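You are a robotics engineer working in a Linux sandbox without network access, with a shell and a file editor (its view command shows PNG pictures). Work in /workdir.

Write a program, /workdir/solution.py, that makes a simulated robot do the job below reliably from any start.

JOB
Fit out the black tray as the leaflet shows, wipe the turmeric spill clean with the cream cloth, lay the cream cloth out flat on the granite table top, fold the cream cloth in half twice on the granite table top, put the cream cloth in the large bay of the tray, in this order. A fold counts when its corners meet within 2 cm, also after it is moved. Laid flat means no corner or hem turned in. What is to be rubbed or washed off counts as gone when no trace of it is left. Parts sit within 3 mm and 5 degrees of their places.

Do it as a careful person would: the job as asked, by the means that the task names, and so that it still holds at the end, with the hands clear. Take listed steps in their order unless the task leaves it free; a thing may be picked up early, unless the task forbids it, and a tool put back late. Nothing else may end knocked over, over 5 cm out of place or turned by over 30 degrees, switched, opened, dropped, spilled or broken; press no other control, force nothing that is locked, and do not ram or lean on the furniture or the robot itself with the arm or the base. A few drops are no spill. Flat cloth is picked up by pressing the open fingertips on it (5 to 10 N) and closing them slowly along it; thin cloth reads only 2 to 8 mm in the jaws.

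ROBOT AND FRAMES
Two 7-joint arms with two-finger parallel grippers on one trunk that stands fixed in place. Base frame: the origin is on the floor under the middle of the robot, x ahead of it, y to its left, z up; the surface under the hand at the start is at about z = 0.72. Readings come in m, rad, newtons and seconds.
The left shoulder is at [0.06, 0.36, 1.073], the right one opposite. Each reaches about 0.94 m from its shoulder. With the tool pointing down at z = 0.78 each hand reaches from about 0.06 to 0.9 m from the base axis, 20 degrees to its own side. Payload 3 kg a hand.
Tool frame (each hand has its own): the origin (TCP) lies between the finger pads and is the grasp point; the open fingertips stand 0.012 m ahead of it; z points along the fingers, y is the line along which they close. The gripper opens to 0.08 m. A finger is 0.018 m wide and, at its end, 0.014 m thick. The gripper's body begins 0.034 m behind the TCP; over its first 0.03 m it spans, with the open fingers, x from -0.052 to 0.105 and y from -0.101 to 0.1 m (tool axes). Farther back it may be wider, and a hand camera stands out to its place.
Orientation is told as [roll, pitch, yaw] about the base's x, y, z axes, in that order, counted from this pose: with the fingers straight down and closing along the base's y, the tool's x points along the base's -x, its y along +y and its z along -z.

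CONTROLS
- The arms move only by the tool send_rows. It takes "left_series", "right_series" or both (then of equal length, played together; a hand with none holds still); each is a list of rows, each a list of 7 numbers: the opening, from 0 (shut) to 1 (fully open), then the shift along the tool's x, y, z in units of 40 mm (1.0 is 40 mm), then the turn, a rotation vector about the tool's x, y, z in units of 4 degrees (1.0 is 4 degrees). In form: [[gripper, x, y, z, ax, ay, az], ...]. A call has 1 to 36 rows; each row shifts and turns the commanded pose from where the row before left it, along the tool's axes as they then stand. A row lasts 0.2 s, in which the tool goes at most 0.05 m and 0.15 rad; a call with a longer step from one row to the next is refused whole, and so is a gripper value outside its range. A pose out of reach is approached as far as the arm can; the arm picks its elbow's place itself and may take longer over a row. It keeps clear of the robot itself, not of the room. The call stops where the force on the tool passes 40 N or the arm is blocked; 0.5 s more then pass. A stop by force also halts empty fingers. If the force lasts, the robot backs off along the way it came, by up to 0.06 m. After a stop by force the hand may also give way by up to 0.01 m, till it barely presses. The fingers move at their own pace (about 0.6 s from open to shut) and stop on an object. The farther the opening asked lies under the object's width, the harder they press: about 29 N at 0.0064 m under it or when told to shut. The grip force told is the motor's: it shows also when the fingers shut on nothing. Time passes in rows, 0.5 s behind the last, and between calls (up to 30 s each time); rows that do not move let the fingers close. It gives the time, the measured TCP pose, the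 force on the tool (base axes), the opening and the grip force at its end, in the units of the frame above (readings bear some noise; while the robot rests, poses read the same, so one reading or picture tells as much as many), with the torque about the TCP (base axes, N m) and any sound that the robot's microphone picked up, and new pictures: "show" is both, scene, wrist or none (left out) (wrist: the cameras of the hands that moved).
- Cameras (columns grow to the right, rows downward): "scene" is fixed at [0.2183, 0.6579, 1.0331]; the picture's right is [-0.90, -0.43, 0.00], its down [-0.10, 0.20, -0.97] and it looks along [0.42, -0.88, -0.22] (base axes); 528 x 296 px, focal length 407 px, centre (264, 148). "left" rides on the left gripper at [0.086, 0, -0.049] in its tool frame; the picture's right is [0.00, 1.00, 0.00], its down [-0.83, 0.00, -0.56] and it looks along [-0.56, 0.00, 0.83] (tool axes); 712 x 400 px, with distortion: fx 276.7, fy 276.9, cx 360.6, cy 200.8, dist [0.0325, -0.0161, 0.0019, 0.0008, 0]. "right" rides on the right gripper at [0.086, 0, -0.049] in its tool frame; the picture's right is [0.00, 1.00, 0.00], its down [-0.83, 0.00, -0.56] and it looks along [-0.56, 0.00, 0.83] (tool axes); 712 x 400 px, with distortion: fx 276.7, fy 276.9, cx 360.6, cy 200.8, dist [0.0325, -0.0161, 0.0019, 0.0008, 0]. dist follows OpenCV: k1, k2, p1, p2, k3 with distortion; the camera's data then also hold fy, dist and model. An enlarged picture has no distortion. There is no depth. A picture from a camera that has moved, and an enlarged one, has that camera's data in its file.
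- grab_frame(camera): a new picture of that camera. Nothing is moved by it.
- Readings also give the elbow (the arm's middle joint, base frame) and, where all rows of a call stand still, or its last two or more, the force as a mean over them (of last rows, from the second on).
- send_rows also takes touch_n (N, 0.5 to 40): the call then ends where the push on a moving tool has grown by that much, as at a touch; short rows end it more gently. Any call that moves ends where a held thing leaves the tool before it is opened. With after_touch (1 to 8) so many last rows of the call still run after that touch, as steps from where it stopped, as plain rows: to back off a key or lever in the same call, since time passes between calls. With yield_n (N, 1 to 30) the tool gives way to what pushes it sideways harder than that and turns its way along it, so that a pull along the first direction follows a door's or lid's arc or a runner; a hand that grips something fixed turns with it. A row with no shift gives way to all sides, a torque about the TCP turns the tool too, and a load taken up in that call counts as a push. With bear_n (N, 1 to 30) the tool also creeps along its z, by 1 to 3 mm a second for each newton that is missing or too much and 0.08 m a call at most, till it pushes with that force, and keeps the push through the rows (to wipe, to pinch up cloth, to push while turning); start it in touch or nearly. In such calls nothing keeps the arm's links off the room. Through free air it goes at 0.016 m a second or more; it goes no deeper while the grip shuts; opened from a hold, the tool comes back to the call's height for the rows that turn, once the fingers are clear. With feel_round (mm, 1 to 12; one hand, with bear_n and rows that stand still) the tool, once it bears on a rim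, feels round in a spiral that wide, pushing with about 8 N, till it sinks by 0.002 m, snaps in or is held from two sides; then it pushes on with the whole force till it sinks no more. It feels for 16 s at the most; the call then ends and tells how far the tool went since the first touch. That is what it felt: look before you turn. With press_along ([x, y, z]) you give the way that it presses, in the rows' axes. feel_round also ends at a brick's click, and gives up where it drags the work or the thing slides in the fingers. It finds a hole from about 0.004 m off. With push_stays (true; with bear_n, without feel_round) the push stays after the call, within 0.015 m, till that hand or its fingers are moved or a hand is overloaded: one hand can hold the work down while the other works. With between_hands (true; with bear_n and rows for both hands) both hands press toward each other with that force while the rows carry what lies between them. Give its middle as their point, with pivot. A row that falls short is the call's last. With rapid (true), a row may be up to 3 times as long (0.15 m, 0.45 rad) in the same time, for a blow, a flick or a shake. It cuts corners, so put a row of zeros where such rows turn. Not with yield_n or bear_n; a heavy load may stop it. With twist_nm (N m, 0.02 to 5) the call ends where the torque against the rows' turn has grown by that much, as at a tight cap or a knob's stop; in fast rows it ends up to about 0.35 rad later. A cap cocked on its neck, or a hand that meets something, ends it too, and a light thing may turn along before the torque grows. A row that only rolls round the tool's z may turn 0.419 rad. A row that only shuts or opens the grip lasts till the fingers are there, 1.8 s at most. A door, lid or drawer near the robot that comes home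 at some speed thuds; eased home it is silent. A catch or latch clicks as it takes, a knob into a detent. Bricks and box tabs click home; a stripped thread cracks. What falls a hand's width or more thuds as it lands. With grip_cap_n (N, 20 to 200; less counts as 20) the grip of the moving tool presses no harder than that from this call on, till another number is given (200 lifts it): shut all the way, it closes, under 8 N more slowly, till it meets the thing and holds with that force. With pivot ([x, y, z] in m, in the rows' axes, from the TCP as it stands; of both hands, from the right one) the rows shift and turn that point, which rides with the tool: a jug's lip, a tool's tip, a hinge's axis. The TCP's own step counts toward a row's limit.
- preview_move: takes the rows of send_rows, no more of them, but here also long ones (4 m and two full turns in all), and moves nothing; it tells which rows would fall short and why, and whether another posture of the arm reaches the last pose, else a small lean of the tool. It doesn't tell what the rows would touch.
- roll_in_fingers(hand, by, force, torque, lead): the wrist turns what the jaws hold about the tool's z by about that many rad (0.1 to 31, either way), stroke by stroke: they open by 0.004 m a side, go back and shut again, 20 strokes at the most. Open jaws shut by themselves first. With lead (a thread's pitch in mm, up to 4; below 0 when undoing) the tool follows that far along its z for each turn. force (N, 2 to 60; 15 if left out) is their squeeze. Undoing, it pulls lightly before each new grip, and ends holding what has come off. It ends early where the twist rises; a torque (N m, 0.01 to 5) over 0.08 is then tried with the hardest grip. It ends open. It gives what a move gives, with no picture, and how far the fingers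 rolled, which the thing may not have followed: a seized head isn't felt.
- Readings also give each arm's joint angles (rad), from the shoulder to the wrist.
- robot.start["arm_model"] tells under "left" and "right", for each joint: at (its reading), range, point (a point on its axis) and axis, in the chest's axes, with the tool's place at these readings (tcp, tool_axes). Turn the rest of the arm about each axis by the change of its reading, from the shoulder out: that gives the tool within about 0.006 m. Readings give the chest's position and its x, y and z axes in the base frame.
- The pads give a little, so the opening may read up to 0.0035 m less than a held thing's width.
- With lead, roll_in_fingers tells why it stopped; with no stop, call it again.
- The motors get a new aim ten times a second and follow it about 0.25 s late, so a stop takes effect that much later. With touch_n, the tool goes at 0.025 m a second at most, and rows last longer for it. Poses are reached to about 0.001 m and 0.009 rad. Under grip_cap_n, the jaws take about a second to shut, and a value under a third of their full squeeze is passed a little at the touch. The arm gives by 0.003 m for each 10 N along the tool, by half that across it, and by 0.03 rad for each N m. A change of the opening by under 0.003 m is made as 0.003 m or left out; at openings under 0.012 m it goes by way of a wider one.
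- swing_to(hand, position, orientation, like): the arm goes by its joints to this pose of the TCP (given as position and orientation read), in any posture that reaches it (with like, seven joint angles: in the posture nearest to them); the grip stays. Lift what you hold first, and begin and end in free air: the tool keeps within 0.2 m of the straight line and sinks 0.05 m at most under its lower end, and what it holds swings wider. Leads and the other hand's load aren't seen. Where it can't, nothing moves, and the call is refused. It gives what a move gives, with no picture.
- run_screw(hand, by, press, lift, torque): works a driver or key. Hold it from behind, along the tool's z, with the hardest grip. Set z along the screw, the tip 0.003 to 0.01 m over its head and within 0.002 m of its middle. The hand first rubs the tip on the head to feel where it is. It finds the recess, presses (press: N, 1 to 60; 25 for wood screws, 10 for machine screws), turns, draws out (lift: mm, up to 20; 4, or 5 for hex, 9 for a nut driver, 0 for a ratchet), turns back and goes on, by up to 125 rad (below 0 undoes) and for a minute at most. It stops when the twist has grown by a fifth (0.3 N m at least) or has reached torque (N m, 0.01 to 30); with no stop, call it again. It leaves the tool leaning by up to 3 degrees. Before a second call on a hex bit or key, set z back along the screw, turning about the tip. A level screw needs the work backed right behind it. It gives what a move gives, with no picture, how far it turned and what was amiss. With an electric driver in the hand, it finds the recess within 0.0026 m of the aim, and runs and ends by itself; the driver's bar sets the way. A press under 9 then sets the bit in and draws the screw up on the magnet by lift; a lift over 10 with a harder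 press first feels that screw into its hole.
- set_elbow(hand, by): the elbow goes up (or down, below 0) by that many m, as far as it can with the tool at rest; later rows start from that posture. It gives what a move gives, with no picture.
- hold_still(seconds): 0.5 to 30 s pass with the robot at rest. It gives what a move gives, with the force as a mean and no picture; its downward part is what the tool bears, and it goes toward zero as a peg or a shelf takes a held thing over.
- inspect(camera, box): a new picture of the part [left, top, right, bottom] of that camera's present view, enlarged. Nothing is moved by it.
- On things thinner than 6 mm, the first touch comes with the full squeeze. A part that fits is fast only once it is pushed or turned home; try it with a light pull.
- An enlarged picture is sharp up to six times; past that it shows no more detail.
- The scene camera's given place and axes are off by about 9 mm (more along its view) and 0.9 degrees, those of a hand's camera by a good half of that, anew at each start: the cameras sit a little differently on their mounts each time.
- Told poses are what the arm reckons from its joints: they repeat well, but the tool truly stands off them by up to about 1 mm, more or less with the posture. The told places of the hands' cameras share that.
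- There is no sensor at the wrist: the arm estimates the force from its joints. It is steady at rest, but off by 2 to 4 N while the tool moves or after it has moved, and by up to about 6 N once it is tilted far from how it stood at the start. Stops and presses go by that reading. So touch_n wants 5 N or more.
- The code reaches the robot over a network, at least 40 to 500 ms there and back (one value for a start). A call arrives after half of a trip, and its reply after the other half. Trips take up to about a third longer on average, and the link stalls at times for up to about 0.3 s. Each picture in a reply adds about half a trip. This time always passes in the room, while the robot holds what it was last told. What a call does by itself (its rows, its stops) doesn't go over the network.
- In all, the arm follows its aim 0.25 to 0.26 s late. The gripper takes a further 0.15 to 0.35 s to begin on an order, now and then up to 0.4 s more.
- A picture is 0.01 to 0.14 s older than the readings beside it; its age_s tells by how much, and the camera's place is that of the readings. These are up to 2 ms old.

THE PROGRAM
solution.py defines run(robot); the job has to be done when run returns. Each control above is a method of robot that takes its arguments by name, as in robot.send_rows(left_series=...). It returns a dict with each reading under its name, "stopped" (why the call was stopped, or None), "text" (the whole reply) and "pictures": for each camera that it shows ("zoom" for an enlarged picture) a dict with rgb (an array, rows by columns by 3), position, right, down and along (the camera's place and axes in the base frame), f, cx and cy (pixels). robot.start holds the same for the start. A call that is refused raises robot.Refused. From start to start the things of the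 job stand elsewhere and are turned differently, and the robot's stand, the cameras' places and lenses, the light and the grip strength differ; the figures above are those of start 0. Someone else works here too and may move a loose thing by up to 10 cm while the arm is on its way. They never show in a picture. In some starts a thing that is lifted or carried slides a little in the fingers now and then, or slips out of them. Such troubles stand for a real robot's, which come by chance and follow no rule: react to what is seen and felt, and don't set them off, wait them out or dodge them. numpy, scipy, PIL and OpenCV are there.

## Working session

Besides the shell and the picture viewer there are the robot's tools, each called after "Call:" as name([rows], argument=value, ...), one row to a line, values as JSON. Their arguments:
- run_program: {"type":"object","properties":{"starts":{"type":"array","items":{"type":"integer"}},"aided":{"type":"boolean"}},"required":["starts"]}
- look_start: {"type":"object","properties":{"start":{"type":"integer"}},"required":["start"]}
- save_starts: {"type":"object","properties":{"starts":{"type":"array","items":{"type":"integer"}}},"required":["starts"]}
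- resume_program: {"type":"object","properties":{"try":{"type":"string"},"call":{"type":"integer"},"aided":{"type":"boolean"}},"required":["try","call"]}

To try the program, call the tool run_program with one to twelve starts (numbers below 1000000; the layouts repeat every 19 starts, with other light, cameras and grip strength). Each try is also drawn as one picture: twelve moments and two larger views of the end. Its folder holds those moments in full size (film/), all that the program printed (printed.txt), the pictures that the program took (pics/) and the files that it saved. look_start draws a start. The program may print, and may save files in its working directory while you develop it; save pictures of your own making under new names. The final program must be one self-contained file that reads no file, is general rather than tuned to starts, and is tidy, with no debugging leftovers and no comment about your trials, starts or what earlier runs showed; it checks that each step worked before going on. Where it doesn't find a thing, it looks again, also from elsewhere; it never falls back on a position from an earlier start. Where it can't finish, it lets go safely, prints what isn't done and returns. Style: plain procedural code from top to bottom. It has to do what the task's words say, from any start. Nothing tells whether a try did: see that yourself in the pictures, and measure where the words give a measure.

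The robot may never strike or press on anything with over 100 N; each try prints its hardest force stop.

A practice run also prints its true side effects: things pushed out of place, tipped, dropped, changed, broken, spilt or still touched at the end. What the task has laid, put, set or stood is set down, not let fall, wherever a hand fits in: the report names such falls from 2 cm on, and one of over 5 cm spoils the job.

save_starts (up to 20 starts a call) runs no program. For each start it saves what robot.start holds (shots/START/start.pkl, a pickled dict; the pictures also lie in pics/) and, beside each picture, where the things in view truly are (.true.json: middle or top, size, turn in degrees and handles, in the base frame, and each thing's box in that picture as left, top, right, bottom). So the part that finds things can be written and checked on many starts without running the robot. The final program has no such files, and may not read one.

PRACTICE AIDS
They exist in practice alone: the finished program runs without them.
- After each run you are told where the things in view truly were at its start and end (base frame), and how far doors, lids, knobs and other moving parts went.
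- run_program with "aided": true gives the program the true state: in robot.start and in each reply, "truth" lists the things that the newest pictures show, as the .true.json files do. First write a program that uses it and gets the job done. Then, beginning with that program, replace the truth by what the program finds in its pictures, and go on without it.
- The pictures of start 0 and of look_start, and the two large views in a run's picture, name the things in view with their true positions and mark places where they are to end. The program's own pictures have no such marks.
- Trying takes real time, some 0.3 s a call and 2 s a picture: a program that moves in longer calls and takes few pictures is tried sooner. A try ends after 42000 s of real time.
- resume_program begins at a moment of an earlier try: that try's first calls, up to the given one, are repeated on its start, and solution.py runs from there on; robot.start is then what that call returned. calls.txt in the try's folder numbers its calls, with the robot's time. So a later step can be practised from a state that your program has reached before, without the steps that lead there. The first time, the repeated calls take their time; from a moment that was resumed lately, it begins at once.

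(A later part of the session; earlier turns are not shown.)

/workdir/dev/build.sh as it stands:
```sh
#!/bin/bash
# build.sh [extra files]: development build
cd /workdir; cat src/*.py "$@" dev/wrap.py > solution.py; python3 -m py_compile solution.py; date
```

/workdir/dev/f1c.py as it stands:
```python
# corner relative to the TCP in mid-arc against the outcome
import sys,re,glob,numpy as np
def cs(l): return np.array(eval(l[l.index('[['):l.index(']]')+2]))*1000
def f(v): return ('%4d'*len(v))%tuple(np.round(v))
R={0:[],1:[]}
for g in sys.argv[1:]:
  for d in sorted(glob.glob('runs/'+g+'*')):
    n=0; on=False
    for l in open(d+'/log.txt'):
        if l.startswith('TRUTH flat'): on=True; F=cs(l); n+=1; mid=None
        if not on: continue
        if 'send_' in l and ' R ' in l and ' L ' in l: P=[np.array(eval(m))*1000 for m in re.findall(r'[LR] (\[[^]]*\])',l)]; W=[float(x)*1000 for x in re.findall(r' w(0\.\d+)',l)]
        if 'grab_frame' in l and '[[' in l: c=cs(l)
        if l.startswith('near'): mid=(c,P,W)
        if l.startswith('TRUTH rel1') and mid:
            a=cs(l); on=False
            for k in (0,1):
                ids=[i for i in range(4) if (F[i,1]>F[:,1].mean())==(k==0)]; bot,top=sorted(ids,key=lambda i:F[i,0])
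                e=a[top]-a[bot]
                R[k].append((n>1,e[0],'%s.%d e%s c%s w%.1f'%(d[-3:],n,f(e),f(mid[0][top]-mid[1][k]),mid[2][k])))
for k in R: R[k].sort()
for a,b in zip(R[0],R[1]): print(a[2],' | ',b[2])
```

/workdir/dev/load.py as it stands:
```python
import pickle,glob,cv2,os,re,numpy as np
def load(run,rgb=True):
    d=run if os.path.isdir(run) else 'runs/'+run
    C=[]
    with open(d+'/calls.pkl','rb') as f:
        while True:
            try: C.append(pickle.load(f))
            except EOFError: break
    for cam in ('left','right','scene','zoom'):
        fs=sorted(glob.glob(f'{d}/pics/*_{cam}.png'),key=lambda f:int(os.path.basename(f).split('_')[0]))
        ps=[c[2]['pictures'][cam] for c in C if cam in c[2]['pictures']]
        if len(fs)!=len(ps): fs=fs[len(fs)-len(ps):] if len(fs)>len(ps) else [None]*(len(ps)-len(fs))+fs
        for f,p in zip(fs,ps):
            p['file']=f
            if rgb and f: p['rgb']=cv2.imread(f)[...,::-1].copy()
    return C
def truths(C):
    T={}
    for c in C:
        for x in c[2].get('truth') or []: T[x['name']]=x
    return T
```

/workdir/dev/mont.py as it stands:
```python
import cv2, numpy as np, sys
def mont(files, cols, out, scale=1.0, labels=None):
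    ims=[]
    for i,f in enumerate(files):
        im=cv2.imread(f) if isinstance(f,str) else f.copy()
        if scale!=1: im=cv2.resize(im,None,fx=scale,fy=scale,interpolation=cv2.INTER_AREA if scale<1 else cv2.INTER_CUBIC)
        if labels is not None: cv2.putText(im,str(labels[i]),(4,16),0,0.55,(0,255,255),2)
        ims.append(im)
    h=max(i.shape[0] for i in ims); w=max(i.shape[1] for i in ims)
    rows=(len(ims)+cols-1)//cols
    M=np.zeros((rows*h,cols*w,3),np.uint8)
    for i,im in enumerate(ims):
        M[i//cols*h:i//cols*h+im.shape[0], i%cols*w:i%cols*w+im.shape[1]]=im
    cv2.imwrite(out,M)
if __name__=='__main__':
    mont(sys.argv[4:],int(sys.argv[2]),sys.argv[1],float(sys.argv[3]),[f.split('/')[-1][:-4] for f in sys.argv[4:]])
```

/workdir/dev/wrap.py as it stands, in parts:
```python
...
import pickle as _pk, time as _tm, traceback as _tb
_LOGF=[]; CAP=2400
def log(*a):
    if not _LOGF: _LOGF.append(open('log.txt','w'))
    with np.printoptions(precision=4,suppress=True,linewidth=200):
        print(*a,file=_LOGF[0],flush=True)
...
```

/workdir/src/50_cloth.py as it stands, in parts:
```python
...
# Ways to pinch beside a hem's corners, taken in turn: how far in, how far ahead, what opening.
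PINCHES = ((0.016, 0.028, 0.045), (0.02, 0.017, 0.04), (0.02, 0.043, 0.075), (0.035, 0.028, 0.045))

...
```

```bash
cd /workdir; python3 dev/f1r.py 1 124 125 126 127; python3 dev/f1c.py 124 125 126 127
```

```text
471 z0  0  0 bot  -1   2 e  76   3  20 >  78  18   3 | z0  0  1 bot  -2   2 e  48  15   5 >  -5  22  21 [] [2.5, 2.5] 
492 z0  1  0 bot  -1   3 e  79   0   0 >  78  14  -1 | z0  0  1 bot  -1  -4 e  48   7   4 >  -4  11  20 [] [2.4, 2.4] 
493 z0  0  0 bot  -4   1 e -23  -9   8 > -26 -11   4 | z0  0  1 bot  -3  -2 e   6   2  16 >   0   2  12 [] [2.3, 2.5] 
470 z0  0  0 bot  -1   4 e  -4  -5   8 >  -7  -5   5 | z0  0  1 bot  -1   2 e  12   3  17 >   3   3  12 [] [3.1, 3.1] 
493.1 e -23  -9   8 c  15  20   7 w2.3  |  493.1 e   6   2  16 c   2 -18 -13 w2.5
470.1 e  -4  -5   8 c   3  24 -11 w3.1  |  470.1 e  12   3  17 c   2 -17 -13 w3.1
471.1 e  76   3  20 c  11  23  12 w2.5  |  471.1 e  48  15   5 c   2 -14 -12 w2.5
492.1 e  79   0   0 c  -1  22  22 w2.4  |  492.1 e  48   7   4 c   2 -20 -12 w2.4
```

```bash
cd /workdir && cat > dev/dp.py <<'E'
# drape pinch place (left hand) against the first fold
import re,glob,sys,numpy as np
def cs(l): return np.array(eval(l[l.index('[['):l.index(']]')+2]))*1000
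R=[]
for g in sys.argv[1:]:
  for d in sorted(glob.glob('runs/'+g+'*')):
    F=None; n=0
    for l in open(d+'/log.txt'):
        if 'grab_frame' in l and '[[' in l: c=cs(l)
        if 'send_' in l and ' R ' in l and ' L ' in l: P=[[np.array(eval(x)) for x in m] for m in re.findall(r'[LR] (\[[^]]*\]) (\[[^]]*\])',l)]
        if F is None and 'grip_cap_n\': 200' in l and ' R ' in l and ' L ' in l:
            n+=1; o=''
            for k,i in ((0,0),(1,1)):
                y=P[k][1][2]+(np.pi/2 if k==0 else -np.pi/2); u=np.array([np.cos(y),np.sin(y)]); v=np.array([-u[1],u[0]]); q=P[k][0][:2]*1000-c[i,:2]
                o+=' ahead%5.1f in%5.1f z%2d |'%(q@u,abs(q@v),c[i,2]-721)
        if F is None and l.startswith('WIDTH') and len(l.split())==3: w=l.split()[1]
        if l.startswith('TRUTH flat'): F=cs(l)
        if l.startswith('near'): cc=c[0]-P[0][0]*1000
        if l.startswith('TRUTH rel1'):
            a=cs(l); R.append(((a[0]-a[1])[0],d[-3:]+' n%d'%n+o+' w%s z0 %d %d c_z %d'%(w,F[0,2]-721,F[1,2]-721,cc[2]))); break
for e,s in sorted(R): print('%4d'%e,s)
E
python3 dev/dp.py 093 094 099
```

```text
 -22 497 n1 ahead 30.4 in 17.8 z 0 | ahead 30.4 in 16.9 z 3 | w0.0025 z0 0 0 c_z 7
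 -20 492 n1 ahead 29.3 in 17.6 z 0 | ahead 28.9 in 17.5 z 3 | w0.0029 z0 0 1 c_z 15
 -18 470 n1 ahead 28.4 in 18.9 z 0 | ahead 29.8 in 16.3 z 3 | w0.002 z0 0 0 c_z 4
 -10 475 n3 ahead 30.4 in 17.9 z 0 | ahead 30.7 in 16.5 z 0 | w0.0025 z0 0 0 c_z -13
 -10 491 n1 ahead 28.6 in 16.0 z 0 | ahead 28.7 in 18.2 z 3 | w0.0022 z0 0 0 c_z -12
  -8 477 n1 ahead 28.9 in 16.7 z 0 | ahead 28.4 in 17.1 z 3 | w0.0026 z0 0 0 c_z -11
  -4 472 n1 ahead 31.1 in 18.3 z 0 | ahead 30.3 in 16.6 z 3 | w0.0024 z0 0 0 c_z -12
  -3 478 n1 ahead 31.1 in 16.2 z 0 | ahead 30.7 in 18.8 z 3 | w0.0024 z0 0 0 c_z -12
  -3 498 n2 ahead 26.9 in 18.2 z 5 | ahead 31.8 in 15.9 z 1 | w0.0033 z0 0 0 c_z -12
  -2 479 n1 ahead 29.4 in 18.0 z 0 | ahead 29.6 in 15.8 z 3 | w0.0027 z0 0 0 c_z -10
  -1 488 n1 ahead 30.5 in 15.6 z 0 | ahead 31.1 in 18.0 z 3 | w0.0024 z0 0 0 c_z -12
   0 468 n1 ahead 30.3 in 16.3 z 0 | ahead 30.5 in 18.4 z 3 | w0.0026 z0 0 0 c_z -11
   0 480 n1 ahead 30.5 in 18.3 z 0 | ahead 30.2 in 17.1 z 3 | w0.003 z0 0 0 c_z -12
   0 483 n1 ahead 28.0 in 18.7 z 0 | ahead 29.2 in 15.1 z 3 | w0.0022 z0 0 0 c_z -12
   3 476 n1 ahead 30.4 in 16.8 z 0 | ahead 31.1 in 18.9 z 3 | w0.0025 z0 0 0 c_z -12
   3 496 n1 ahead 30.8 in 16.3 z 0 | ahead 30.0 in 16.9 z 3 | w0.0025 z0 0 1 c_z -12
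   3 501 n1 ahead 30.2 in 17.1 z 0 | ahead 30.4 in 18.3 z 3 | w0.0027 z0 0 0 c_z -13
   4 473 n1 ahead 30.2 in 17.1 z 0 | ahead 29.8 in 16.9 z 3 | w0.0027 z0 5 1 c_z 1
   4 481 n1 ahead 29.5 in 16.8 z 0 | ahead 29.9 in 16.8 z 3 | w0.003 z0 0 0 c_z -11
   4 486 n1 ahead 31.5 in 17.2 z 0 | ahead 31.4 in 18.3 z 3 | w0.0024 z0 0 0 c_z -12
   5 487 n1 ahead 32.6 in 15.2 z 0 | ahead 30.9 in 17.6 z 3 | w0.0029 z0 0 0 c_z -13
   5 503 n1 ahead 29.6 in 17.0 z 0 | ahead 30.1 in 16.9 z 3 | w0.0019 z0 0 0 c_z -14
   6 474 n1 ahead 31.7 in 15.4 z 0 | ahead 30.0 in 17.9 z 3 | w0.0026 z0 0 0 c_z -12
   6 490 n1 ahead 29.6 in 15.2 z 0 | ahead 28.0 in 18.8 z 3 | w0.0025 z0 0 0 c_z -12
   7 500 n1 ahead 31.1 in 17.3 z 0 | ahead 29.9 in 16.2 z 3 | w0.0026 z0 0 0 c_z -12
   8 469 n1 ahead 30.3 in 16.0 z 0 | ahead 29.8 in 17.2 z 3 | w0.0028 z0 1 0 c_z 3
   8 484 n1 ahead 29.6 in 15.7 z 0 | ahead 30.4 in 18.4 z 3 | w0.0031 z0 4 0 c_z 2
   9 485 n1 ahead 30.3 in 16.3 z 0 | ahead 27.6 in 16.2 z 3 | w0.0027 z0 6 0 c_z 1
   9 494 n1 ahead 28.4 in 18.0 z 0 | ahead 28.1 in 18.4 z 3 | w0.0025 z0 0 0 c_z -6
  10 482 n2 ahead 25.6 in 13.8 z12 | ahead 30.8 in 17.8 z 0 | w0.0028 z0 6 0 c_z 1
  10 499 n1 ahead 29.0 in 18.3 z 0 | ahead 28.4 in 16.2 z 3 | w0.0031 z0 0 1 c_z -11
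  10 502 n1 ahead 29.5 in 18.2 z 0 | ahead 29.1 in 17.0 z 3 | w0.003 z0 7 0 c_z 4
  13 489 n1 ahead 29.3 in 16.8 z 0 | ahead 28.6 in 17.2 z 3 | w0.0026 z0 4 0 c_z 3
  82 493 n1 ahead 31.2 in 16.6 z 0 | ahead 28.8 in 16.7 z 3 | w0.0027 z0 0 0 c_z 6
  84 471 n2 ahead 29.2 in 17.2 z 0 | ahead 29.7 in 18.5 z 0 | w0.0025 z0 0 0 c_z 18
```

```bash
cd /workdir && cp -r src src_127 && python3 - <<'E'
s=open('src/50_cloth.py').read()
s=s.replace("PINCHES = ((0.016, 0.028, 0.045),","PINCHES = ((0.016, 0.048, 0.045),")
open('src/50_cloth.py','w').write(s)
E
cat > /tmp/stop1.py <<'E'

def fold_again(spread): raise SystemError('stop')
_fo=fold_once
def fold_once(c):
    _fo(c); raise SystemError('stop')
E
sed -i 's/CAP=2400/CAP=560/' dev/wrap.py; dev/build.sh /tmp/stop1.py
```

```text
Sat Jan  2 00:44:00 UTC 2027
```

Call:
run_program(starts=[470,471,492,493,497,475,491,477,495,498,482,494], aided=true)

```text
start 470: the program ran to its end; ended at 363 s after 183 calls; force stops 0; side effects: none; picture: runs/128_start470/film.png
truly, at the start (base frame, m): yellow rack middle [0.742, -0.099, 0.734], turned -135.0 degrees; white soap tub middle [0.631, 0.007, 0.742], turned 142.0 degrees; green scourer middle [0.697, 0.139, 0.73], turned 46.0 degrees; cream cloth middle [0.621, 0.365, 0.725], its own corners [[0.616, 0.398, 0.725], [0.469, 0.225, 0.724], [0.544, 0.367, 0.722], [0.777, 0.502, 0.721]], 56% lying open; turmeric spill middle [0.59, 0.05, 0.72], turned -90.0 degrees; granite table top top [0.65, 0.05, 0.72], turned -90.0 degrees; large bay of the tray top [0.602, -0.285, 0.724], turned -90.0 degrees; black tray middle [0.645, -0.285, 0.733], turned -90.0 degrees
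truly, at the end (base frame, m): cream cloth middle [0.501, 0.124, 0.723], its own corners [[0.434, -0.056, 0.721], [0.437, -0.058, 0.73], [0.435, 0.295, 0.733], [0.431, 0.298, 0.722]], 53% lying open; granite table top top [0.65, 0.05, 0.72], turned -90.0 degrees; large bay of the tray top [0.604, -0.281, 0.724], turned -91.0 degrees; black tray middle [0.646, -0.281, 0.733], turned -91.0 degrees
EXC SystemError: stop

start 471: the program ran to its end; ended at 561 s after 269 calls; force stops 0; side effects: none; picture: runs/128_start471/film.png
truly, at the start (base frame, m): yellow rack middle [0.791, -0.035, 0.734], turned 85.0 degrees; white soap tub middle [0.738, 0.125, 0.742], turned -113.0 degrees; green scourer middle [0.633, -0.111, 0.73], turned 153.0 degrees; cream cloth middle [0.634, 0.313, 0.725], its own corners [[0.633, 0.348, 0.725], [0.47, 0.189, 0.724], [0.558, 0.323, 0.722], [0.803, 0.436, 0.721]], 57% lying open; turmeric spill middle [0.59, -0.05, 0.72], turned -90.0 degrees; granite table top top [0.65, -0.05, 0.72], turned -90.0 degrees; large bay of the tray top [0.602, -0.385, 0.724], turned -90.0 degrees; black tray middle [0.645, -0.385, 0.733], turned -90.0 degrees
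truly, at the end (base frame, m): yellow rack middle [0.76, -0.349, 0.738], turned 90.0 degrees; white soap tub middle [0.76, -0.45, 0.746], turned -53.0 degrees; green scourer middle [0.761, -0.349, 0.762], turned 90.0 degrees; cream cloth middle [0.472, 0.037, 0.726], its own corners [[0.596, 0.223, 0.721], [0.337, 0.187, 0.722], [0.368, -0.128, 0.721], [0.601, -0.134, 0.722]], 83% lying open; granite table top top [0.65, -0.05, 0.72], turned -90.0 degrees; large bay of the tray top [0.602, -0.385, 0.724], turned -90.0 degrees
EXC SystemError: time cap

start 492: the program ran to its end; ended at 326 s after 165 calls; force stops 0; side effects: none; picture: runs/128_start492/film.png
truly, at the start (base frame, m): yellow rack middle [0.64, -0.149, 0.734], turned -113.0 degrees; white soap tub middle [0.628, 0.026, 0.742], turned -90.0 degrees; green scourer middle [0.712, 0.002, 0.73], turned 104.0 degrees; cream cloth middle [0.606, 0.27, 0.725], its own corners [[0.609, 0.304, 0.725], [0.431, 0.162, 0.724], [0.531, 0.287, 0.722], [0.786, 0.375, 0.721]], 56% lying open; turmeric spill middle [0.59, -0.05, 0.72], turned -90.0 degrees; granite table top top [0.65, -0.05, 0.72], turned -90.0 degrees; large bay of the tray top [0.602, -0.385, 0.724], turned -90.0 degrees; black tray middle [0.645, -0.385, 0.733], turned -90.0 degrees; leaflet middle [0.895, -0.011, 0.853], turned -90.0 degrees
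truly, at the end (base frame, m): yellow rack middle [0.761, -0.349, 0.738], turned -89.0 degrees; white soap tub middle [0.76, -0.449, 0.746], turned -74.0 degrees; green scourer middle [0.762, -0.349, 0.762], turned 90.0 degrees; cream cloth middle [0.476, 0.1, 0.723], its own corners [[0.41, -0.077, 0.721], [0.41, -0.075, 0.731], [0.41, 0.271, 0.733], [0.405, 0.271, 0.722]], 53% lying open; granite table top top [0.65, -0.05, 0.72], turned -90.0 degrees; black tray middle [0.645, -0.386, 0.733], turned -90.0 degrees
EXC SystemError: stop

start 493: the program ran to its end; ended at 392 s after 207 calls; force stops 0; side effects: none; picture: runs/128_start493/film.png
truly, at the start (base frame, m): yellow rack middle [0.69, -0.14, 0.734], turned -123.0 degrees; white soap tub middle [0.747, 0.043, 0.742], turned -96.0 degrees; green scourer middle [0.813, -0.139, 0.73], turned -1.0 degrees; cream cloth middle [0.659, 0.281, 0.725], its own corners [[0.667, 0.314, 0.725], [0.468, 0.203, 0.724], [0.588, 0.31, 0.722], [0.854, 0.356, 0.721]], 57% lying open; turmeric spill middle [0.64, -0.05, 0.72], turned -90.0 degrees; granite table top top [0.7, -0.05, 0.72], turned -90.0 degrees; large bay of the tray top [0.653, -0.385, 0.724], turned -90.0 degrees; black tray middle [0.695, -0.385, 0.733], turned -90.0 degrees
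truly, at the end (base frame, m): cream cloth middle [0.524, 0.098, 0.722], its own corners [[0.461, -0.08, 0.721], [0.463, -0.083, 0.732], [0.458, 0.271, 0.731], [0.453, 0.271, 0.722]], 53% lying open; black tray middle [0.695, -0.385, 0.733], turned -90.0 degrees
EXC SystemError: stop

start 497: the program ran to its end; ended at 346 s after 170 calls; force stops 0; side effects: none; picture: runs/128_start497/film.png
truly, at the start (base frame, m): yellow rack middle [0.659, -0.189, 0.734], turned -89.0 degrees; white soap tub middle [0.586, -0.081, 0.742], turned 144.0 degrees; green scourer middle [0.732, -0.041, 0.73], turned -5.0 degrees; cream cloth middle [0.632, 0.263, 0.725], its own corners [[0.646, 0.295, 0.725], [0.431, 0.216, 0.724], [0.567, 0.303, 0.722], [0.837, 0.307, 0.721]], 57% lying open; turmeric spill middle [0.64, -0.05, 0.72], turned -90.0 degrees; granite table top top [0.7, -0.05, 0.72], turned -90.0 degrees; large bay of the tray top [0.652, -0.385, 0.724], turned -90.0 degrees; black tray middle [0.695, -0.385, 0.733], turned -90.0 degrees
truly, at the end (base frame, m): white soap tub middle [0.811, -0.448, 0.746], turned 156.0 degrees; cream cloth middle [0.533, 0.1, 0.723], its own corners [[0.465, 0.28, 0.73], [0.466, 0.28, 0.722], [0.469, -0.076, 0.721], [0.472, -0.073, 0.735]], 52% lying open
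EXC SystemError: stop

start 475: the program ran to its end; ended at 329 s after 162 calls; force stops 0; side effects: none; picture: runs/128_start475/film.png
truly, at the start (base frame, m): yellow rack middle [0.742, -0.272, 0.734], turned -100.0 degrees; white soap tub middle [0.706, -0.069, 0.742], turned -57.0 degrees; green scourer middle [0.601, -0.287, 0.73], turned 88.0 degrees; cream cloth middle [0.582, 0.195, 0.725], its own corners [[0.594, 0.227, 0.725], [0.382, 0.143, 0.724], [0.515, 0.233, 0.722], [0.785, 0.244, 0.721]], 57% lying open; turmeric spill middle [0.59, -0.15, 0.72], turned -90.0 degrees; granite table top top [0.65, -0.15, 0.72], turned -90.0 degrees; large bay of the tray top [0.602, -0.485, 0.724], turned -90.0 degrees; black tray middle [0.645, -0.485, 0.733], turned -90.0 degrees
truly, at the end (base frame, m): cream cloth middle [0.493, 0.103, 0.723], its own corners [[0.435, -0.078, 0.721], [0.433, -0.074, 0.732], [0.422, 0.273, 0.732], [0.418, 0.272, 0.722]], 54% lying open
EXC SystemError: stop

start 491: the program ran to its end; ended at 363 s after 179 calls; force stops 0; side effects: none; picture: runs/128_start491/film.png
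truly, at the start (base frame, m): yellow rack middle [0.682, -0.094, 0.734], turned -116.0 degrees; white soap tub middle [0.694, 0.186, 0.742], turned -79.0 degrees; green scourer middle [0.617, 0.11, 0.73], turned 97.0 degrees; cream cloth middle [0.634, 0.366, 0.725], its own corners [[0.636, 0.4, 0.725], [0.461, 0.253, 0.724], [0.559, 0.381, 0.722], [0.812, 0.476, 0.721]], 56% lying open; turmeric spill middle [0.59, 0.05, 0.72], turned -90.0 degrees; granite table top top [0.65, 0.05, 0.72], turned -90.0 degrees; large bay of the tray top [0.603, -0.285, 0.724], turned -90.0 degrees; black tray middle [0.645, -0.285, 0.733], turned -90.0 degrees
truly, at the end (base frame, m): cream cloth middle [0.523, 0.116, 0.723], its own corners [[0.462, -0.062, 0.721], [0.466, -0.067, 0.73], [0.452, 0.285, 0.733], [0.449, 0.288, 0.722]], 51% lying open; granite table top top [0.65, 0.05, 0.72], turned -90.0 degrees; black tray middle [0.649, -0.284, 0.733], turned -90.0 degrees
EXC SystemError: stop

start 477: the program ran to its end; ended at 429 s after 200 calls; force stops 0; side effects: none; picture: runs/128_start477/film.png
truly, at the start (base frame, m): yellow rack middle [0.761, 0.063, 0.734], turned 108.0 degrees; white soap tub middle [0.686, 0.175, 0.742], turned -104.0 degrees; green scourer middle [0.632, -0.002, 0.73], turned -79.0 degrees; cream cloth middle [0.642, 0.349, 0.725], its own corners [[0.645, 0.381, 0.724], [0.47, 0.236, 0.724], [0.566, 0.363, 0.722], [0.818, 0.461, 0.721]], 57% lying open; turmeric spill middle [0.59, 0.05, 0.72], turned -90.0 degrees; granite table top top [0.65, 0.05, 0.72], turned -90.0 degrees; large bay of the tray top [0.602, -0.285, 0.724], turned -90.0 degrees; black tray middle [0.645, -0.285, 0.733],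 turned -90.0 degrees
truly, at the end (base frame, m): cream cloth middle [0.527, 0.119, 0.722], its own corners [[0.466, -0.063, 0.721], [0.467, -0.063, 0.73], [0.462, 0.289, 0.733], [0.45, 0.29, 0.722]], 52% lying open; granite table top top [0.65, 0.05, 0.72], turned -90.0 degrees; black tray middle [0.645, -0.285, 0.733], turned -90.0 degrees
EXC SystemError: stop

start 495: the program ran to its end; ended at 393 s after 203 calls; force stops 0; side effects: none; picture: runs/128_start495/film.png
truly, at the start (base frame, m): yellow rack middle [0.654, -0.241, 0.734], turned 118.0 degrees; white soap tub middle [0.707, 0.032, 0.742], turned -92.0 degrees; green scourer middle [0.743, -0.107, 0.73], turned -44.0 degrees; cream cloth middle [0.601, 0.231, 0.725], its own corners [[0.607, 0.264, 0.725], [0.416, 0.141, 0.724], [0.528, 0.255, 0.722], [0.79, 0.32, 0.721]], 57% lying open; turmeric spill middle [0.59, -0.1, 0.72], turned -90.0 degrees; granite table top top [0.65, -0.1, 0.72], turned -90.0 degrees; large bay of the tray top [0.602, -0.435, 0.724], turned -90.0 degrees; black tray middle [0.645, -0.435, 0.733], turned -90.0 degrees
truly, at the end (base frame, m): yellow rack middle [0.761, -0.397, 0.738], turned 90.0 degrees; white soap tub middle [0.761, -0.498, 0.746], turned -81.0 degrees; green scourer middle [0.762, -0.396, 0.762], turned -90.0 degrees; cream cloth middle [0.521, 0.099, 0.722], its own corners [[0.456, -0.08, 0.721], [0.459, -0.079, 0.731], [0.458, 0.27, 0.732], [0.448, 0.272, 0.722]], 53% lying open; granite table top top [0.65, -0.1, 0.72], turned -90.0 degrees; black tray middle [0.645, -0.435, 0.733], turned -90.0 degrees
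EXC SystemError: stop

start 498: the program ran to its end; ended at 344 s after 185 calls; force stops 0; side effects: none; picture: runs/128_start498/film.png
truly, at the start (base frame, m): yellow rack middle [0.673, -0.198, 0.734], turned -48.0 degrees; white soap tub middle [0.771, -0.067, 0.742], turned 74.0 degrees; green scourer middle [0.572, -0.03, 0.73], turned 109.0 degrees; cream cloth middle [0.604, 0.242, 0.725], its own corners [[0.595, 0.276, 0.725], [0.472, 0.083, 0.724], [0.528, 0.234, 0.722], [0.74, 0.4, 0.721]], 56% lying open; turmeric spill middle [0.59, -0.1, 0.72], turned -90.0 degrees; granite table top top [0.65, -0.1, 0.72], turned -90.0 degrees; large bay of the tray top [0.602, -0.435, 0.724], turned -90.0 degrees; black tray middle [0.645, -0.435, 0.733], turned -90.0 degrees
truly, at the end (base frame, m): cream cloth middle [0.533, 0.098, 0.723], its own corners [[0.466, 0.278, 0.73], [0.471, 0.278, 0.722], [0.467, -0.077, 0.721], [0.47, -0.076, 0.734]], 52% lying open; black tray middle [0.645, -0.435, 0.733], turned -90.0 degrees
EXC SystemError: stop

start 482: the program ran to its end; ended at 340 s after 157 calls; force stops 0; side effects: none; picture: runs/128_start482/film.png
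truly, at the start (base frame, m): yellow rack middle [0.624, -0.198, 0.734], turned 25.0 degrees; white soap tub middle [0.537, -0.059, 0.742], turned -44.0 degrees; green scourer middle [0.724, -0.085, 0.73], turned -25.0 degrees; cream cloth middle [0.584, 0.253, 0.725], its own corners [[0.577, 0.286, 0.725], [0.443, 0.102, 0.724], [0.507, 0.249, 0.722], [0.728, 0.404, 0.721]], 57% lying open; turmeric spill middle [0.59, -0.05, 0.72], turned -90.0 degrees; granite table top top [0.65, -0.05, 0.72], turned -90.0 degrees; large bay of the tray top [0.602, -0.385, 0.724], turned -90.0 degrees; black tray middle [0.645, -0.385, 0.733], turned -90.0 degrees
truly, at the end (base frame, m): cream cloth middle [0.513, 0.08, 0.723], its own corners [[0.459, -0.101, 0.721], [0.459, -0.102, 0.73], [0.436, 0.245, 0.73], [0.428, 0.245, 0.722]], 52% lying open; granite table top top [0.65, -0.05, 0.72], turned -90.0 degrees; black tray middle [0.645, -0.385, 0.733], turned -90.0 degrees
EXC SystemError: stop

start 494: the program ran to its end; ended at 452 s after 183 calls; force stops 0; side effects: none; picture: runs/128_start494/film.png
truly, at the start (base frame, m): yellow rack middle [0.742, -0.272, 0.734], turned -100.0 degrees; white soap tub middle [0.706, -0.069, 0.742], turned -57.0 degrees; green scourer middle [0.601, -0.287, 0.73], turned 88.0 degrees; cream cloth middle [0.582, 0.195, 0.725], its own corners [[0.594, 0.227, 0.725], [0.382, 0.143, 0.724], [0.515, 0.233, 0.722], [0.785, 0.244, 0.721]], 57% lying open; turmeric spill middle [0.59, -0.15, 0.72], turned -90.0 degrees; granite table top top [0.65, -0.15, 0.72], turned -90.0 degrees; large bay of the tray top [0.603, -0.485, 0.724], turned -90.0 degrees; black tray middle [0.645, -0.485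, 0.733], turned -90.0 degrees
truly, at the end (base frame, m): yellow rack middle [0.769, -0.448, 0.738], turned -92.0 degrees; white soap tub middle [0.765, -0.548, 0.746], turned -44.0 degrees; green scourer middle [0.772, -0.448, 0.762], turned 88.0 degrees; cream cloth middle [0.457, 0.082, 0.724], its own corners [[0.392, -0.092, 0.721], [0.421, -0.079, 0.728], [0.402, 0.253, 0.742], [0.394, 0.25, 0.721]], 46% lying open; granite table top top [0.65, -0.15, 0.72], turned -90.0 degrees; large bay of the tray top [0.61, -0.479, 0.724], turned -92.0 degrees
EXC SystemError: stop
```

```bash
cd /workdir; python3 dev/f1r.py 1 128; python3 dev/f1c.py 128; for d in runs/128_*; do echo -n "${d: -3}: "; awk '/STAGE flat/{exit} /^sheet/{s=$0; sub(/.*\] /,"",s); printf "%s | ", s}' $d/log.txt | sed 's/slide/s/g; s/stroke/K/g; s/miss/M/g' | cut -c1-150;  done | grep .
```

```text
470 z0  1  0 bot  -2   1 e   7  -3  14 >   4  -3  11 | z0  0  1 bot  -2   1 e   9  -2  15 >   3  -2   9 [1, -8] [3.1, 3.1] 
475 z0  1  0 bot  -1   2 e  12   0  17 >   4   1  10 | z0  0  1 bot  -1   4 e   0   4  14 >  -2   4  11 [1, -5] [2.0, 2.3] 
477 z0  1  0 bot   0  -1 e  18  -1  16 >  12  -1  11 | z0  0  2 bot   1   0 e   3   0  14 >   1   0   9 [1, -5] [2.3, 2.3] 
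482 z0  1  0 bot  -1  -1 e  16   1  17 >   8   0   8 | z0  0  1 bot   0  -1 e   7   0  18 >   0  -1   9 [0, -5] [2.8, 2.8] 
491 z0  1  0 bot   0   0 e   7  -3  15 >   3  -3  11 | z0  0  1 bot  -1   1 e   6  -5  11 >   4  -5   9 [-13, -8] [2.6, 2.2] 
492 z0  1  0 bot  -1   2 e  16   0  17 >   5   0  11 | z0  0  1 bot  -1   3 e   7   3  18 >   0   2  10 [0, -13] [1.9, 2.4] 
493 z0  1  0 bot  -2  -1 e   9  -1  14 >   5   0   9 | z0  0  1 bot  -2   0 e   9  -3  17 >   2  -3  11 [1, -8] [2.5, 2.5] 
494 z0  1  0 bot   3  -5 e  44  10   4 >   8   3  21 | z0  0  1 bot  -4   1 e  30  20   5 >  29  13   7 [-2, 3] [2.4, 2.3] 
495 z0  1  0 bot  -1   1 e  20  -1  16 >  10  -2  10 | z0  0  1 bot  -3   1 e   7   1  15 >   3   1  10 [-1, -7] [2.9, 2.6] 
497 z0  1  0 bot  -2   1 e   1   0  11 >  -1   0   8 | z0  0  1 bot  -3  -7 e  10   3  19 >   3   3  14 [-1, -21] [2.5, 2.5] 
498 z0  1  0 bot  -1   3 e  -5  -1  10 >  -5   0   8 | z0  0  1 bot  -2  -3 e  11   1  19 >   3   1  13 [8, -6] [2.6, 2.6] 
498.1 e  -5  -1  10 c   3  25 -13 w2.6  |  475.1 e   0   4  14 c   2 -20 -13 w2.3
497.1 e   1   0  11 c   2  23 -14 w2.5  |  477.1 e   3   0  14 c   2 -22 -12 w2.3
470.1 e   7  -3  14 c   3  21 -13 w3.1  |  491.1 e   6  -5  11 c   1 -24 -12 w2.2
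491.1 e   7  -3  15 c   2  21 -13 w2.6  |  482.1 e   7   0  18 c   6 -22 -13 w2.8
493.1 e   9  -1  14 c   2  21 -13 w2.5  |  492.1 e   7   3  18 c   3 -18 -13 w2.4
475.1 e  12   0  17 c   2  22 -13 w2.0  |  495.1 e   7   1  15 c   1 -19 -13 w2.6
482.1 e  16   1  17 c  -1  20 -13 w2.8  |  470.1 e   9  -2  15 c   2 -19 -13 w3.1
492.1 e  16   0  17 c   1  20 -13 w1.9  |  493.1 e   9  -3  17 c   2 -20 -12 w2.5
477.1 e  18  -1  16 c   2  19 -11 w2.3  |  497.1 e  10   3  19 c   2 -20 -13 w2.5
495.1 e  20  -1  16 c   3  21 -14 w2.9  |  498.1 e  11   1  19 c   2 -20 -12 w2.6
494.1 e  44  10   4 c   2  18 -10 w2.4  |  494.1 e  30  20   5 c  15  -9 -23 w2.3
470: 0.56 0 | 0.66 0 K | 0.66 0 K s | 0.91 1 | 0.96 1 s | 0.97 1 s | 
471: 0.57 0 | 0.66 0 K | 0.66 0 K s | 0.86 1 | 0.87 1 s | 0.91 1 s s | 0.87 1 s s s | 0.85 2 | 0.85 2 s | 0.96 2 s s | 0.96 2 s s s | 0.87 3 | 0.87 3 s | 0
475: 0.56 0 | 0.65 0 K | 0.66 0 K s | 0.92 1 | 0.96 1 s | 0.96 1 s | 
477: 0.56 0 | 0.65 0 K | 0.65 0 K s | 0.91 1 | 0.96 1 s | 0.96 1 s | 
482: 0.56 0 | 0.65 0 K | 0.65 0 K s | 0.92 1 | 0.95 1 s | 
491: 0.56 0 | 0.64 0 K | 0.65 0 K s | 0.89 1 | 0.96 1 s | 0.97 1 s | 
492: 0.56 0 | 0.65 0 K | 0.65 0 K s | 0.91 1 | 0.96 1 s | 0.97 1 s | 
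493: 0.56 0 | 0.65 0 K | 0.66 0 K s | 0.91 1 | 0.97 1 s | 0.97 1 s | 
494: 0.56 0 | 0.65 0 K | 0.66 0 K s | 0.91 1 | 0.95 1 s | 0.95 1 s s | 0.95 1 s s s | 0.97 1 s s s | 
495: 0.56 0 | 0.65 0 K | 0.65 0 K s | 0.87 1 | 0.96 1 s | 0.97 1 s | 
497: 0.56 0 | 0.66 0 K | 0.66 0 K s | 0.93 1 | 0.98 1 s | 0.97 1 s | 
498: 0.56 0 | 0.65 0 K | 0.65 0 K s | 0.84 1 | 0.97 1 s | 0.96 1 s | 
```

```bash
cd /workdir && cat dev/hv.py; python3 dev/hv.py '128_*' '4' 200 6
```

```text
# hv.py RUNGLOB 'steps expr' [px] [cols] : top views at chosen heap/sheet steps with the true corners
import sys,glob,pickle; sys.path.insert(0,'dev')
from load import *
from mont import mont
for f in sorted(glob.glob('src/*.py')): exec(open(f).read())
ims=[];L=[]; px=int(sys.argv[3]) if len(sys.argv)>3 else 90
want=list(eval(sys.argv[2]))
for r in sorted(glob.glob('runs/'+sys.argv[1])):
    C=load(r,rgb=False); st=sorted(glob.glob(r+'/state_*.pkl')) or sorted(glob.glob('runs/*_start%s/state_begun.pkl'%r.split('start')[1]))
    S=pickle.load(open(st[0],'rb')); A=[]; T=None
    for l in open(r+'/log.txt'):
        if l.startswith('FORCED'): A=[]
        if l.startswith('  #') and 'grab_frame' in l:
            n=int(l.split()[0][1:]); h=l.split()[2]; T=np.array(eval(l[l.index('[['):l.index(']]')+2])) if '[[' in l else None
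        if l.startswith(('sheet','heap')):
            v=np.array([float(x) for x in re.findall(r'-?\d+\.\d*',l)])
            A.append((n,h,v[:2] if l[0]=='s' else (v[:2]+v[2:4])/2,T,l[0]))
    for j in want:
        if j>len(A) or j<-len(A):
            if len(sys.argv)<5: ims.append(np.zeros((2*px+1,2*px+1,3),np.uint8)); L.append('')
            continue
        n,h,c,T,k=A[j-1 if j>0 else j]; p=C[n][2]['pictures'][h]; p['rgb']=cv2.imread(p['file'])[...,::-1].copy()
        g=make_grid(c,0.24,0.24/px/2); rgb,_=top_view(make_view(p,S['mount'][h],S['grey'][h]),g,TABLE+0.004)
        im=np.clip(rgb**0.8*105,0,255).astype(np.uint8)
        for q in ([] if T is None else T): cv2.circle(im,tuple(int(x) for x in to_cells(g,q)[::-1]),4,(0,0,255),-1)
        ims.append(cv2.resize(im[::-1,::-1,::-1].copy(),(2*px+1,2*px+1),interpolation=cv2.INTER_AREA)); L.append('%s %s%d'%(r[-3:],k,j) if px>70 or j==want[0] else k)
mont(ims,int(sys.argv[4]) if len(sys.argv)>4 else len(want),'view/a.png',1,L)Traceback (most recent call last):
  File "/workdir/dev/hv.py", line 7, in <module>
    want=list(eval(sys.argv[2]))
TypeError: 'int' object is not iterable
```

View /workdir/view/a.png

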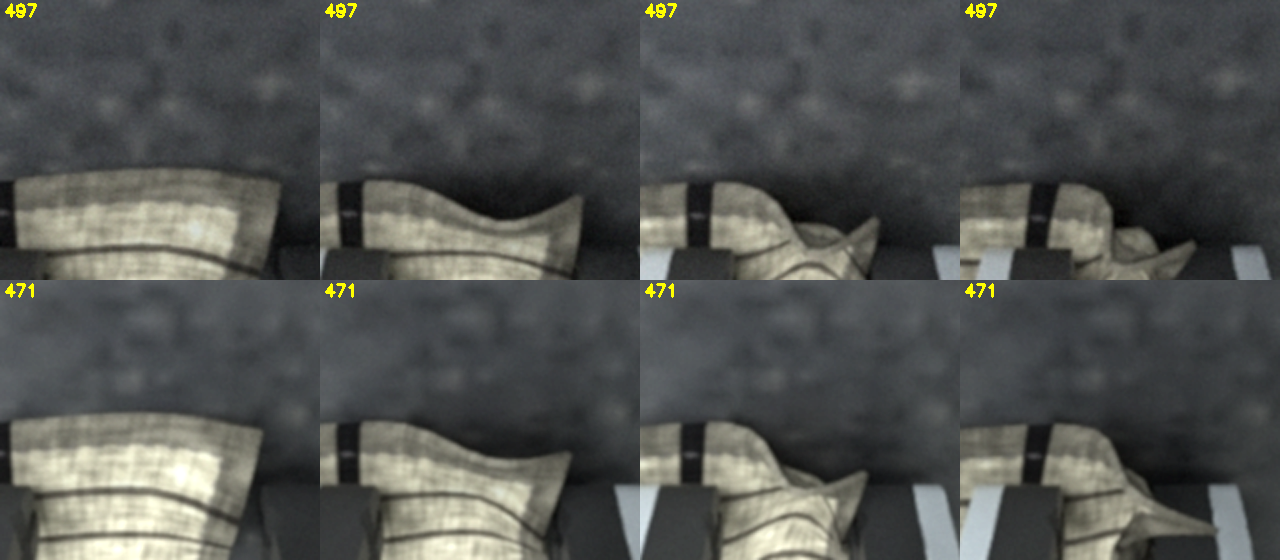

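```bash
cd /workdir && python3 dev/hv.py '128_*' '[4]' 110 6; for d in runs/128_*; do echo -n "${d: -3} "; grep '^flat' $d/log.txt | sed -n '4,5p' | sed 's/\[\[.*//' | tr '\n' ' '; echo; done
```

```text
470 flat [-37.  -8. -12.  -3.] [-1. -3.  7.  2.]  flat [-12.  -6.  -5.  -2.] [0. 2. 6. 1.]  
471 flat [-63.  -4. -37.  -3.] [-0. -2. 12. -1.]  flat [-56.  -9. -31.  -2.] [-2. -2. 14. -1.]  
475 flat [-37.  -8. -15.  -5.] [-2. -1.  5.  5.]  flat [-13. -10.  -4.  -5.] [-2.  4.  2.  6.]  
477 flat [-42.  -8. -10.  -5.] [ 0. -3.  9.  2.]  flat [-14.  -9.  -4.  -3.] [0. 3. 2. 1.]  
482 flat [-36.  -9. -13.  -4.] [-1. -2.  8. -1.]  flat [-16. -10.  -5.  -3.] [-2.  3.  3. -0.]  
491 flat [-50.  -9. -23.  -3.] [-2. -4.  7. -2.]  flat [-17. -10.  -3.  -2.] [-2.  2.  2. -2.]  
492 flat [-36. -10. -17.  -4.] [-2. -0.  6.  1.]  flat [-13. -10.  -2.  -3.] [-2.  4.  3.  1.]  
493 flat [-39.  -9. -15.  -4.] [-1. -1.  8.  1.]  flat [-13.  -7.  -3.  -3.] [-0.  4.  1. -2.]  
494 flat [-39.  -9. -12.  -5.] [ 0. -1.  7. -2.]  flat [-22.  -9.  -5.  -4.] [-2.  3.  2. -2.]  
495 flat [-56. -11. -21.  -5.] [-0. -3. 15.  3.]  flat [-15.  -8.  -5.  -4.] [-1.  3.  3.  3.]  
497 flat [-32.  -6. -14.  -4.] [ 2. -2.  6. -1.]  flat [-1. -2. -5. -8.] [ 2. -1.  1.  3.]  
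498 flat [-53.  -0. -54.  -4.] [-2. -3. -3.  1.]  flat [ -8. -10.  -4.  -4.] [-0.  3.  2.  1.]  
```

View /workdir/view/a.png

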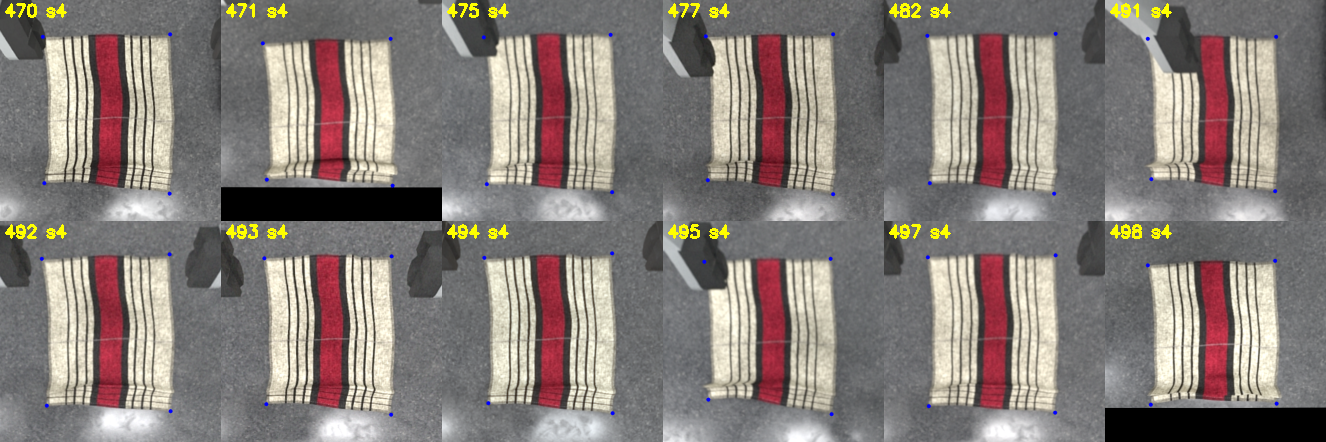

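```bash
cd /workdir && python3 - <<'E'
import re,glob,numpy as np
def cs(l): return np.array(eval(l[l.index('[['):l.index(']]')+2]))*1000
for g in ('128','099'):
  for d in sorted(glob.glob('runs/'+g+'*')):
    for l in open(d+'/log.txt'):
        if l.startswith('flat'): est=cs(l)
        if l.startswith('TRUTH flat'):
            F=cs(l); o=''
            for e in est:
                i=np.linalg.norm(F[:,:2]-e,axis=1).argmin(); o+='(%3d%3d)'%tuple(np.round(e-F[i,:2]))
            print(d[5:8],d[-3:],o,end='  |  ' if int(d[-1])%2 else '\n'); break
E
echo; grep -c . runs/128_start494/log.txt; awk '/STAGE flat/{c++} c==1' runs/128_start494/log.txt | head -9 | cut -c1-220; grep -n "def calibrate" -A42 src/30_parts.py src/20_find.py | cut -d- -f3- | head -70
```

```text
128 470 (  1 -2)(  1  2)(  0  1)( -1 -3)
128 475 (  3 -2)(  1  2)( -2  1)( -1 -4)  |  128 477 (  0  0)(  0  3)( -2  2)( -2 -2)  |  128 482 (  1  0)(  0  2)( -3  2)( -2 -3)
128 491 (  0  0)(  0  4)( -2  4)( -3 -2)  |  128 492 (  0 -2)( -1  2)( -2  1)( -3 -3)
128 493 (  1  0)(  2  2)(  0  2)( -1 -2)  |  128 494 (  0  0)(  0  3)( -4  3)( -4 -2)
128 495 (  1 -2)(  1  1)( -1 -1)( -2 -2)  |  128 497 (  1 -1)(  2  1)(  0  1)( -1 -2)  |  128 498 (  1 -3)(  0  1)( -2  0)( -1 -5)
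099 492 (  1 -3)(  0  2)( -4  0)( -1 -4)
099 493 (  3 -1)(  1  2)( -1  1)(  0 -1)  |  099 494 ( -1 -2)(  1  3)( -5  2)( -4 -1)
099 496 (  1 -2)(  0  1)( -1  0)( -1 -1)
099 497 (  2 -1)(  2  2)(  0  0)(  0 -1)  |  099 498 (  2 -4)(  0  1)( -3 -2)(  0 -3)
099 499 (  1 -2)(  0  1)( -2  1)( -1 -3)  |  099 500 (  2 -2)(  3  1)(  0  1)(  1 -3)
099 501 (  3 -2)(  3  3)( -1  2)( -1 -3)  |  099 502 (  0 -2)(  0  2)( -1  1)(  1  3)
099 503 (  2 -1)(  2  2)(  0  0)(  1  0)  |  
316
STAGE flat 166 411.4
TRUTH flat [[0.412, -0.083, 0.721], [0.686, -0.082, 0.722], [0.69, 0.271, 0.721], [0.41, 0.268, 0.722]] 1.0 0.729
  #167 416.6 send_  L [0.6685, 0.2493, 0.7945] [0.0, -0.004, -1.581] F[-0.8, 0.9, 0.1] w0.0396 R [0.666, -0.0598, 0.7932] [0.002, 0.004, 1.562] F[-1.2, -0.8, 0.2] w0.0395 
  #168 grab_frame left ([[0.412, -0.083, 0.721], [0.686, -0.082, 0.722], [0.69, 0.271, 0.721], [0.41, 0.268, 0.722]], 1.0) SPILL
unmoved [0, 0]
  #169 419.5 send_  L [0.6689, 0.2492, 0.7381] [-0.007, 0.004, -1.58] F[-1.0, -0.1, 0.3] w0.0396 R [0.6656, -0.059, 0.7382] [0.002, 0.004, 1.562] F[0.0, 0.7, 0.1] w0.0395 
  #170 421.7 send_ {'bear_n': 8, 'grip_cap_n': 200} L [0.6697, 0.2486, 0.7336] [-0.002, 0.004, -1.582] F[-0.1, 1.1, 8.6] w0.0396 R [0.6664, -0.0585, 0.7353] [-0.003, 0.0, 1.562] F[-1.2, 1.4, 8.0] w0.0396 
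  #171 430.9 send_ {'bear_n': 8} L [0.6698, 0.2482, 0.7336] [0.004, 0.005, -1.581] F[-1.7, 0.2, 8.9] w0.0024 R [0.6668, -0.0583, 0.7353] [-0.007, 0.0, 1.56] F[-1.7, -0.2, 8.4] w0.005 
WIDTH 0.0024 0.005
src/30_parts.py:61:def calibrate():
    """Learn how each hand camera sits from views of the granite, and find the leaflet."""
    stations = (((0.60, 0.20, 0.28), 0.0, 0.45), ((0.58, 0.36, 0.18), 1.5, 0.0),
                ((0.42, 0.19, 0.18), 2.7, 0.0), ((0.36, 0.36, 0.18), 0.5, 0.0),
                ((0.46, 0.20, 0.32), 0.0, -0.15))
    pictures = {hand: [] for hand in HANDS}
    for (x, y, height), inward, lean in stations:
        follow({hand: [(np.array([x, y * SIDE[hand], TABLE + height]),
                        tool(-inward * SIDE[hand], lean))] for hand in HANDS},
               settle=2, show="wrist")
        for hand in HANDS:
            pictures[hand].insert(0, state["reading"]["pictures"][hand])
    views = []
    for hand in HANDS:
        state["mount"][hand], state["grey"][hand] = fit_mount(pictures[hand], (0.5, 0.22 * SIDE[hand]))
        log("mount", state["mount"][hand], state["grey"][hand])
        views.append(hand_view(hand, pictures[hand][0]))
    more = survey()
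    while (leaflet := find_leaflet(views)) is None:
        views.append(next(more, None))
        if views[-1] is None:
            raise RuntimeError("the leaflet was not found")
    state["leaflet"] = leaflet
    log("leaflet", leaflet[0])
    for view in views:
        note_things(view)
    note_cloth(views)


def spot_part(view, name):
    """The frame of a loose part, on whatever it stands."""
    fallen = name in state["fallen"]
    for level in TABLE + np.array([PARTS["scourer"]["seat"][2], LARGE_BAY[2], 0]):
        frame = find_part(view, name, level, 0.0011 if fallen else 0.004)
        if frame and level_under(frame[0]) > level - 0.001:
            return frame
    return find_fallen(view, name) if fallen else None


def note_things(view):
    """Remember where a view shows the parts that are still loose, and an unknown tray."""
    state["tray"] = state["tray"] or find_tray(view)
    for name in set(PARTS) - state["seated"]:
```

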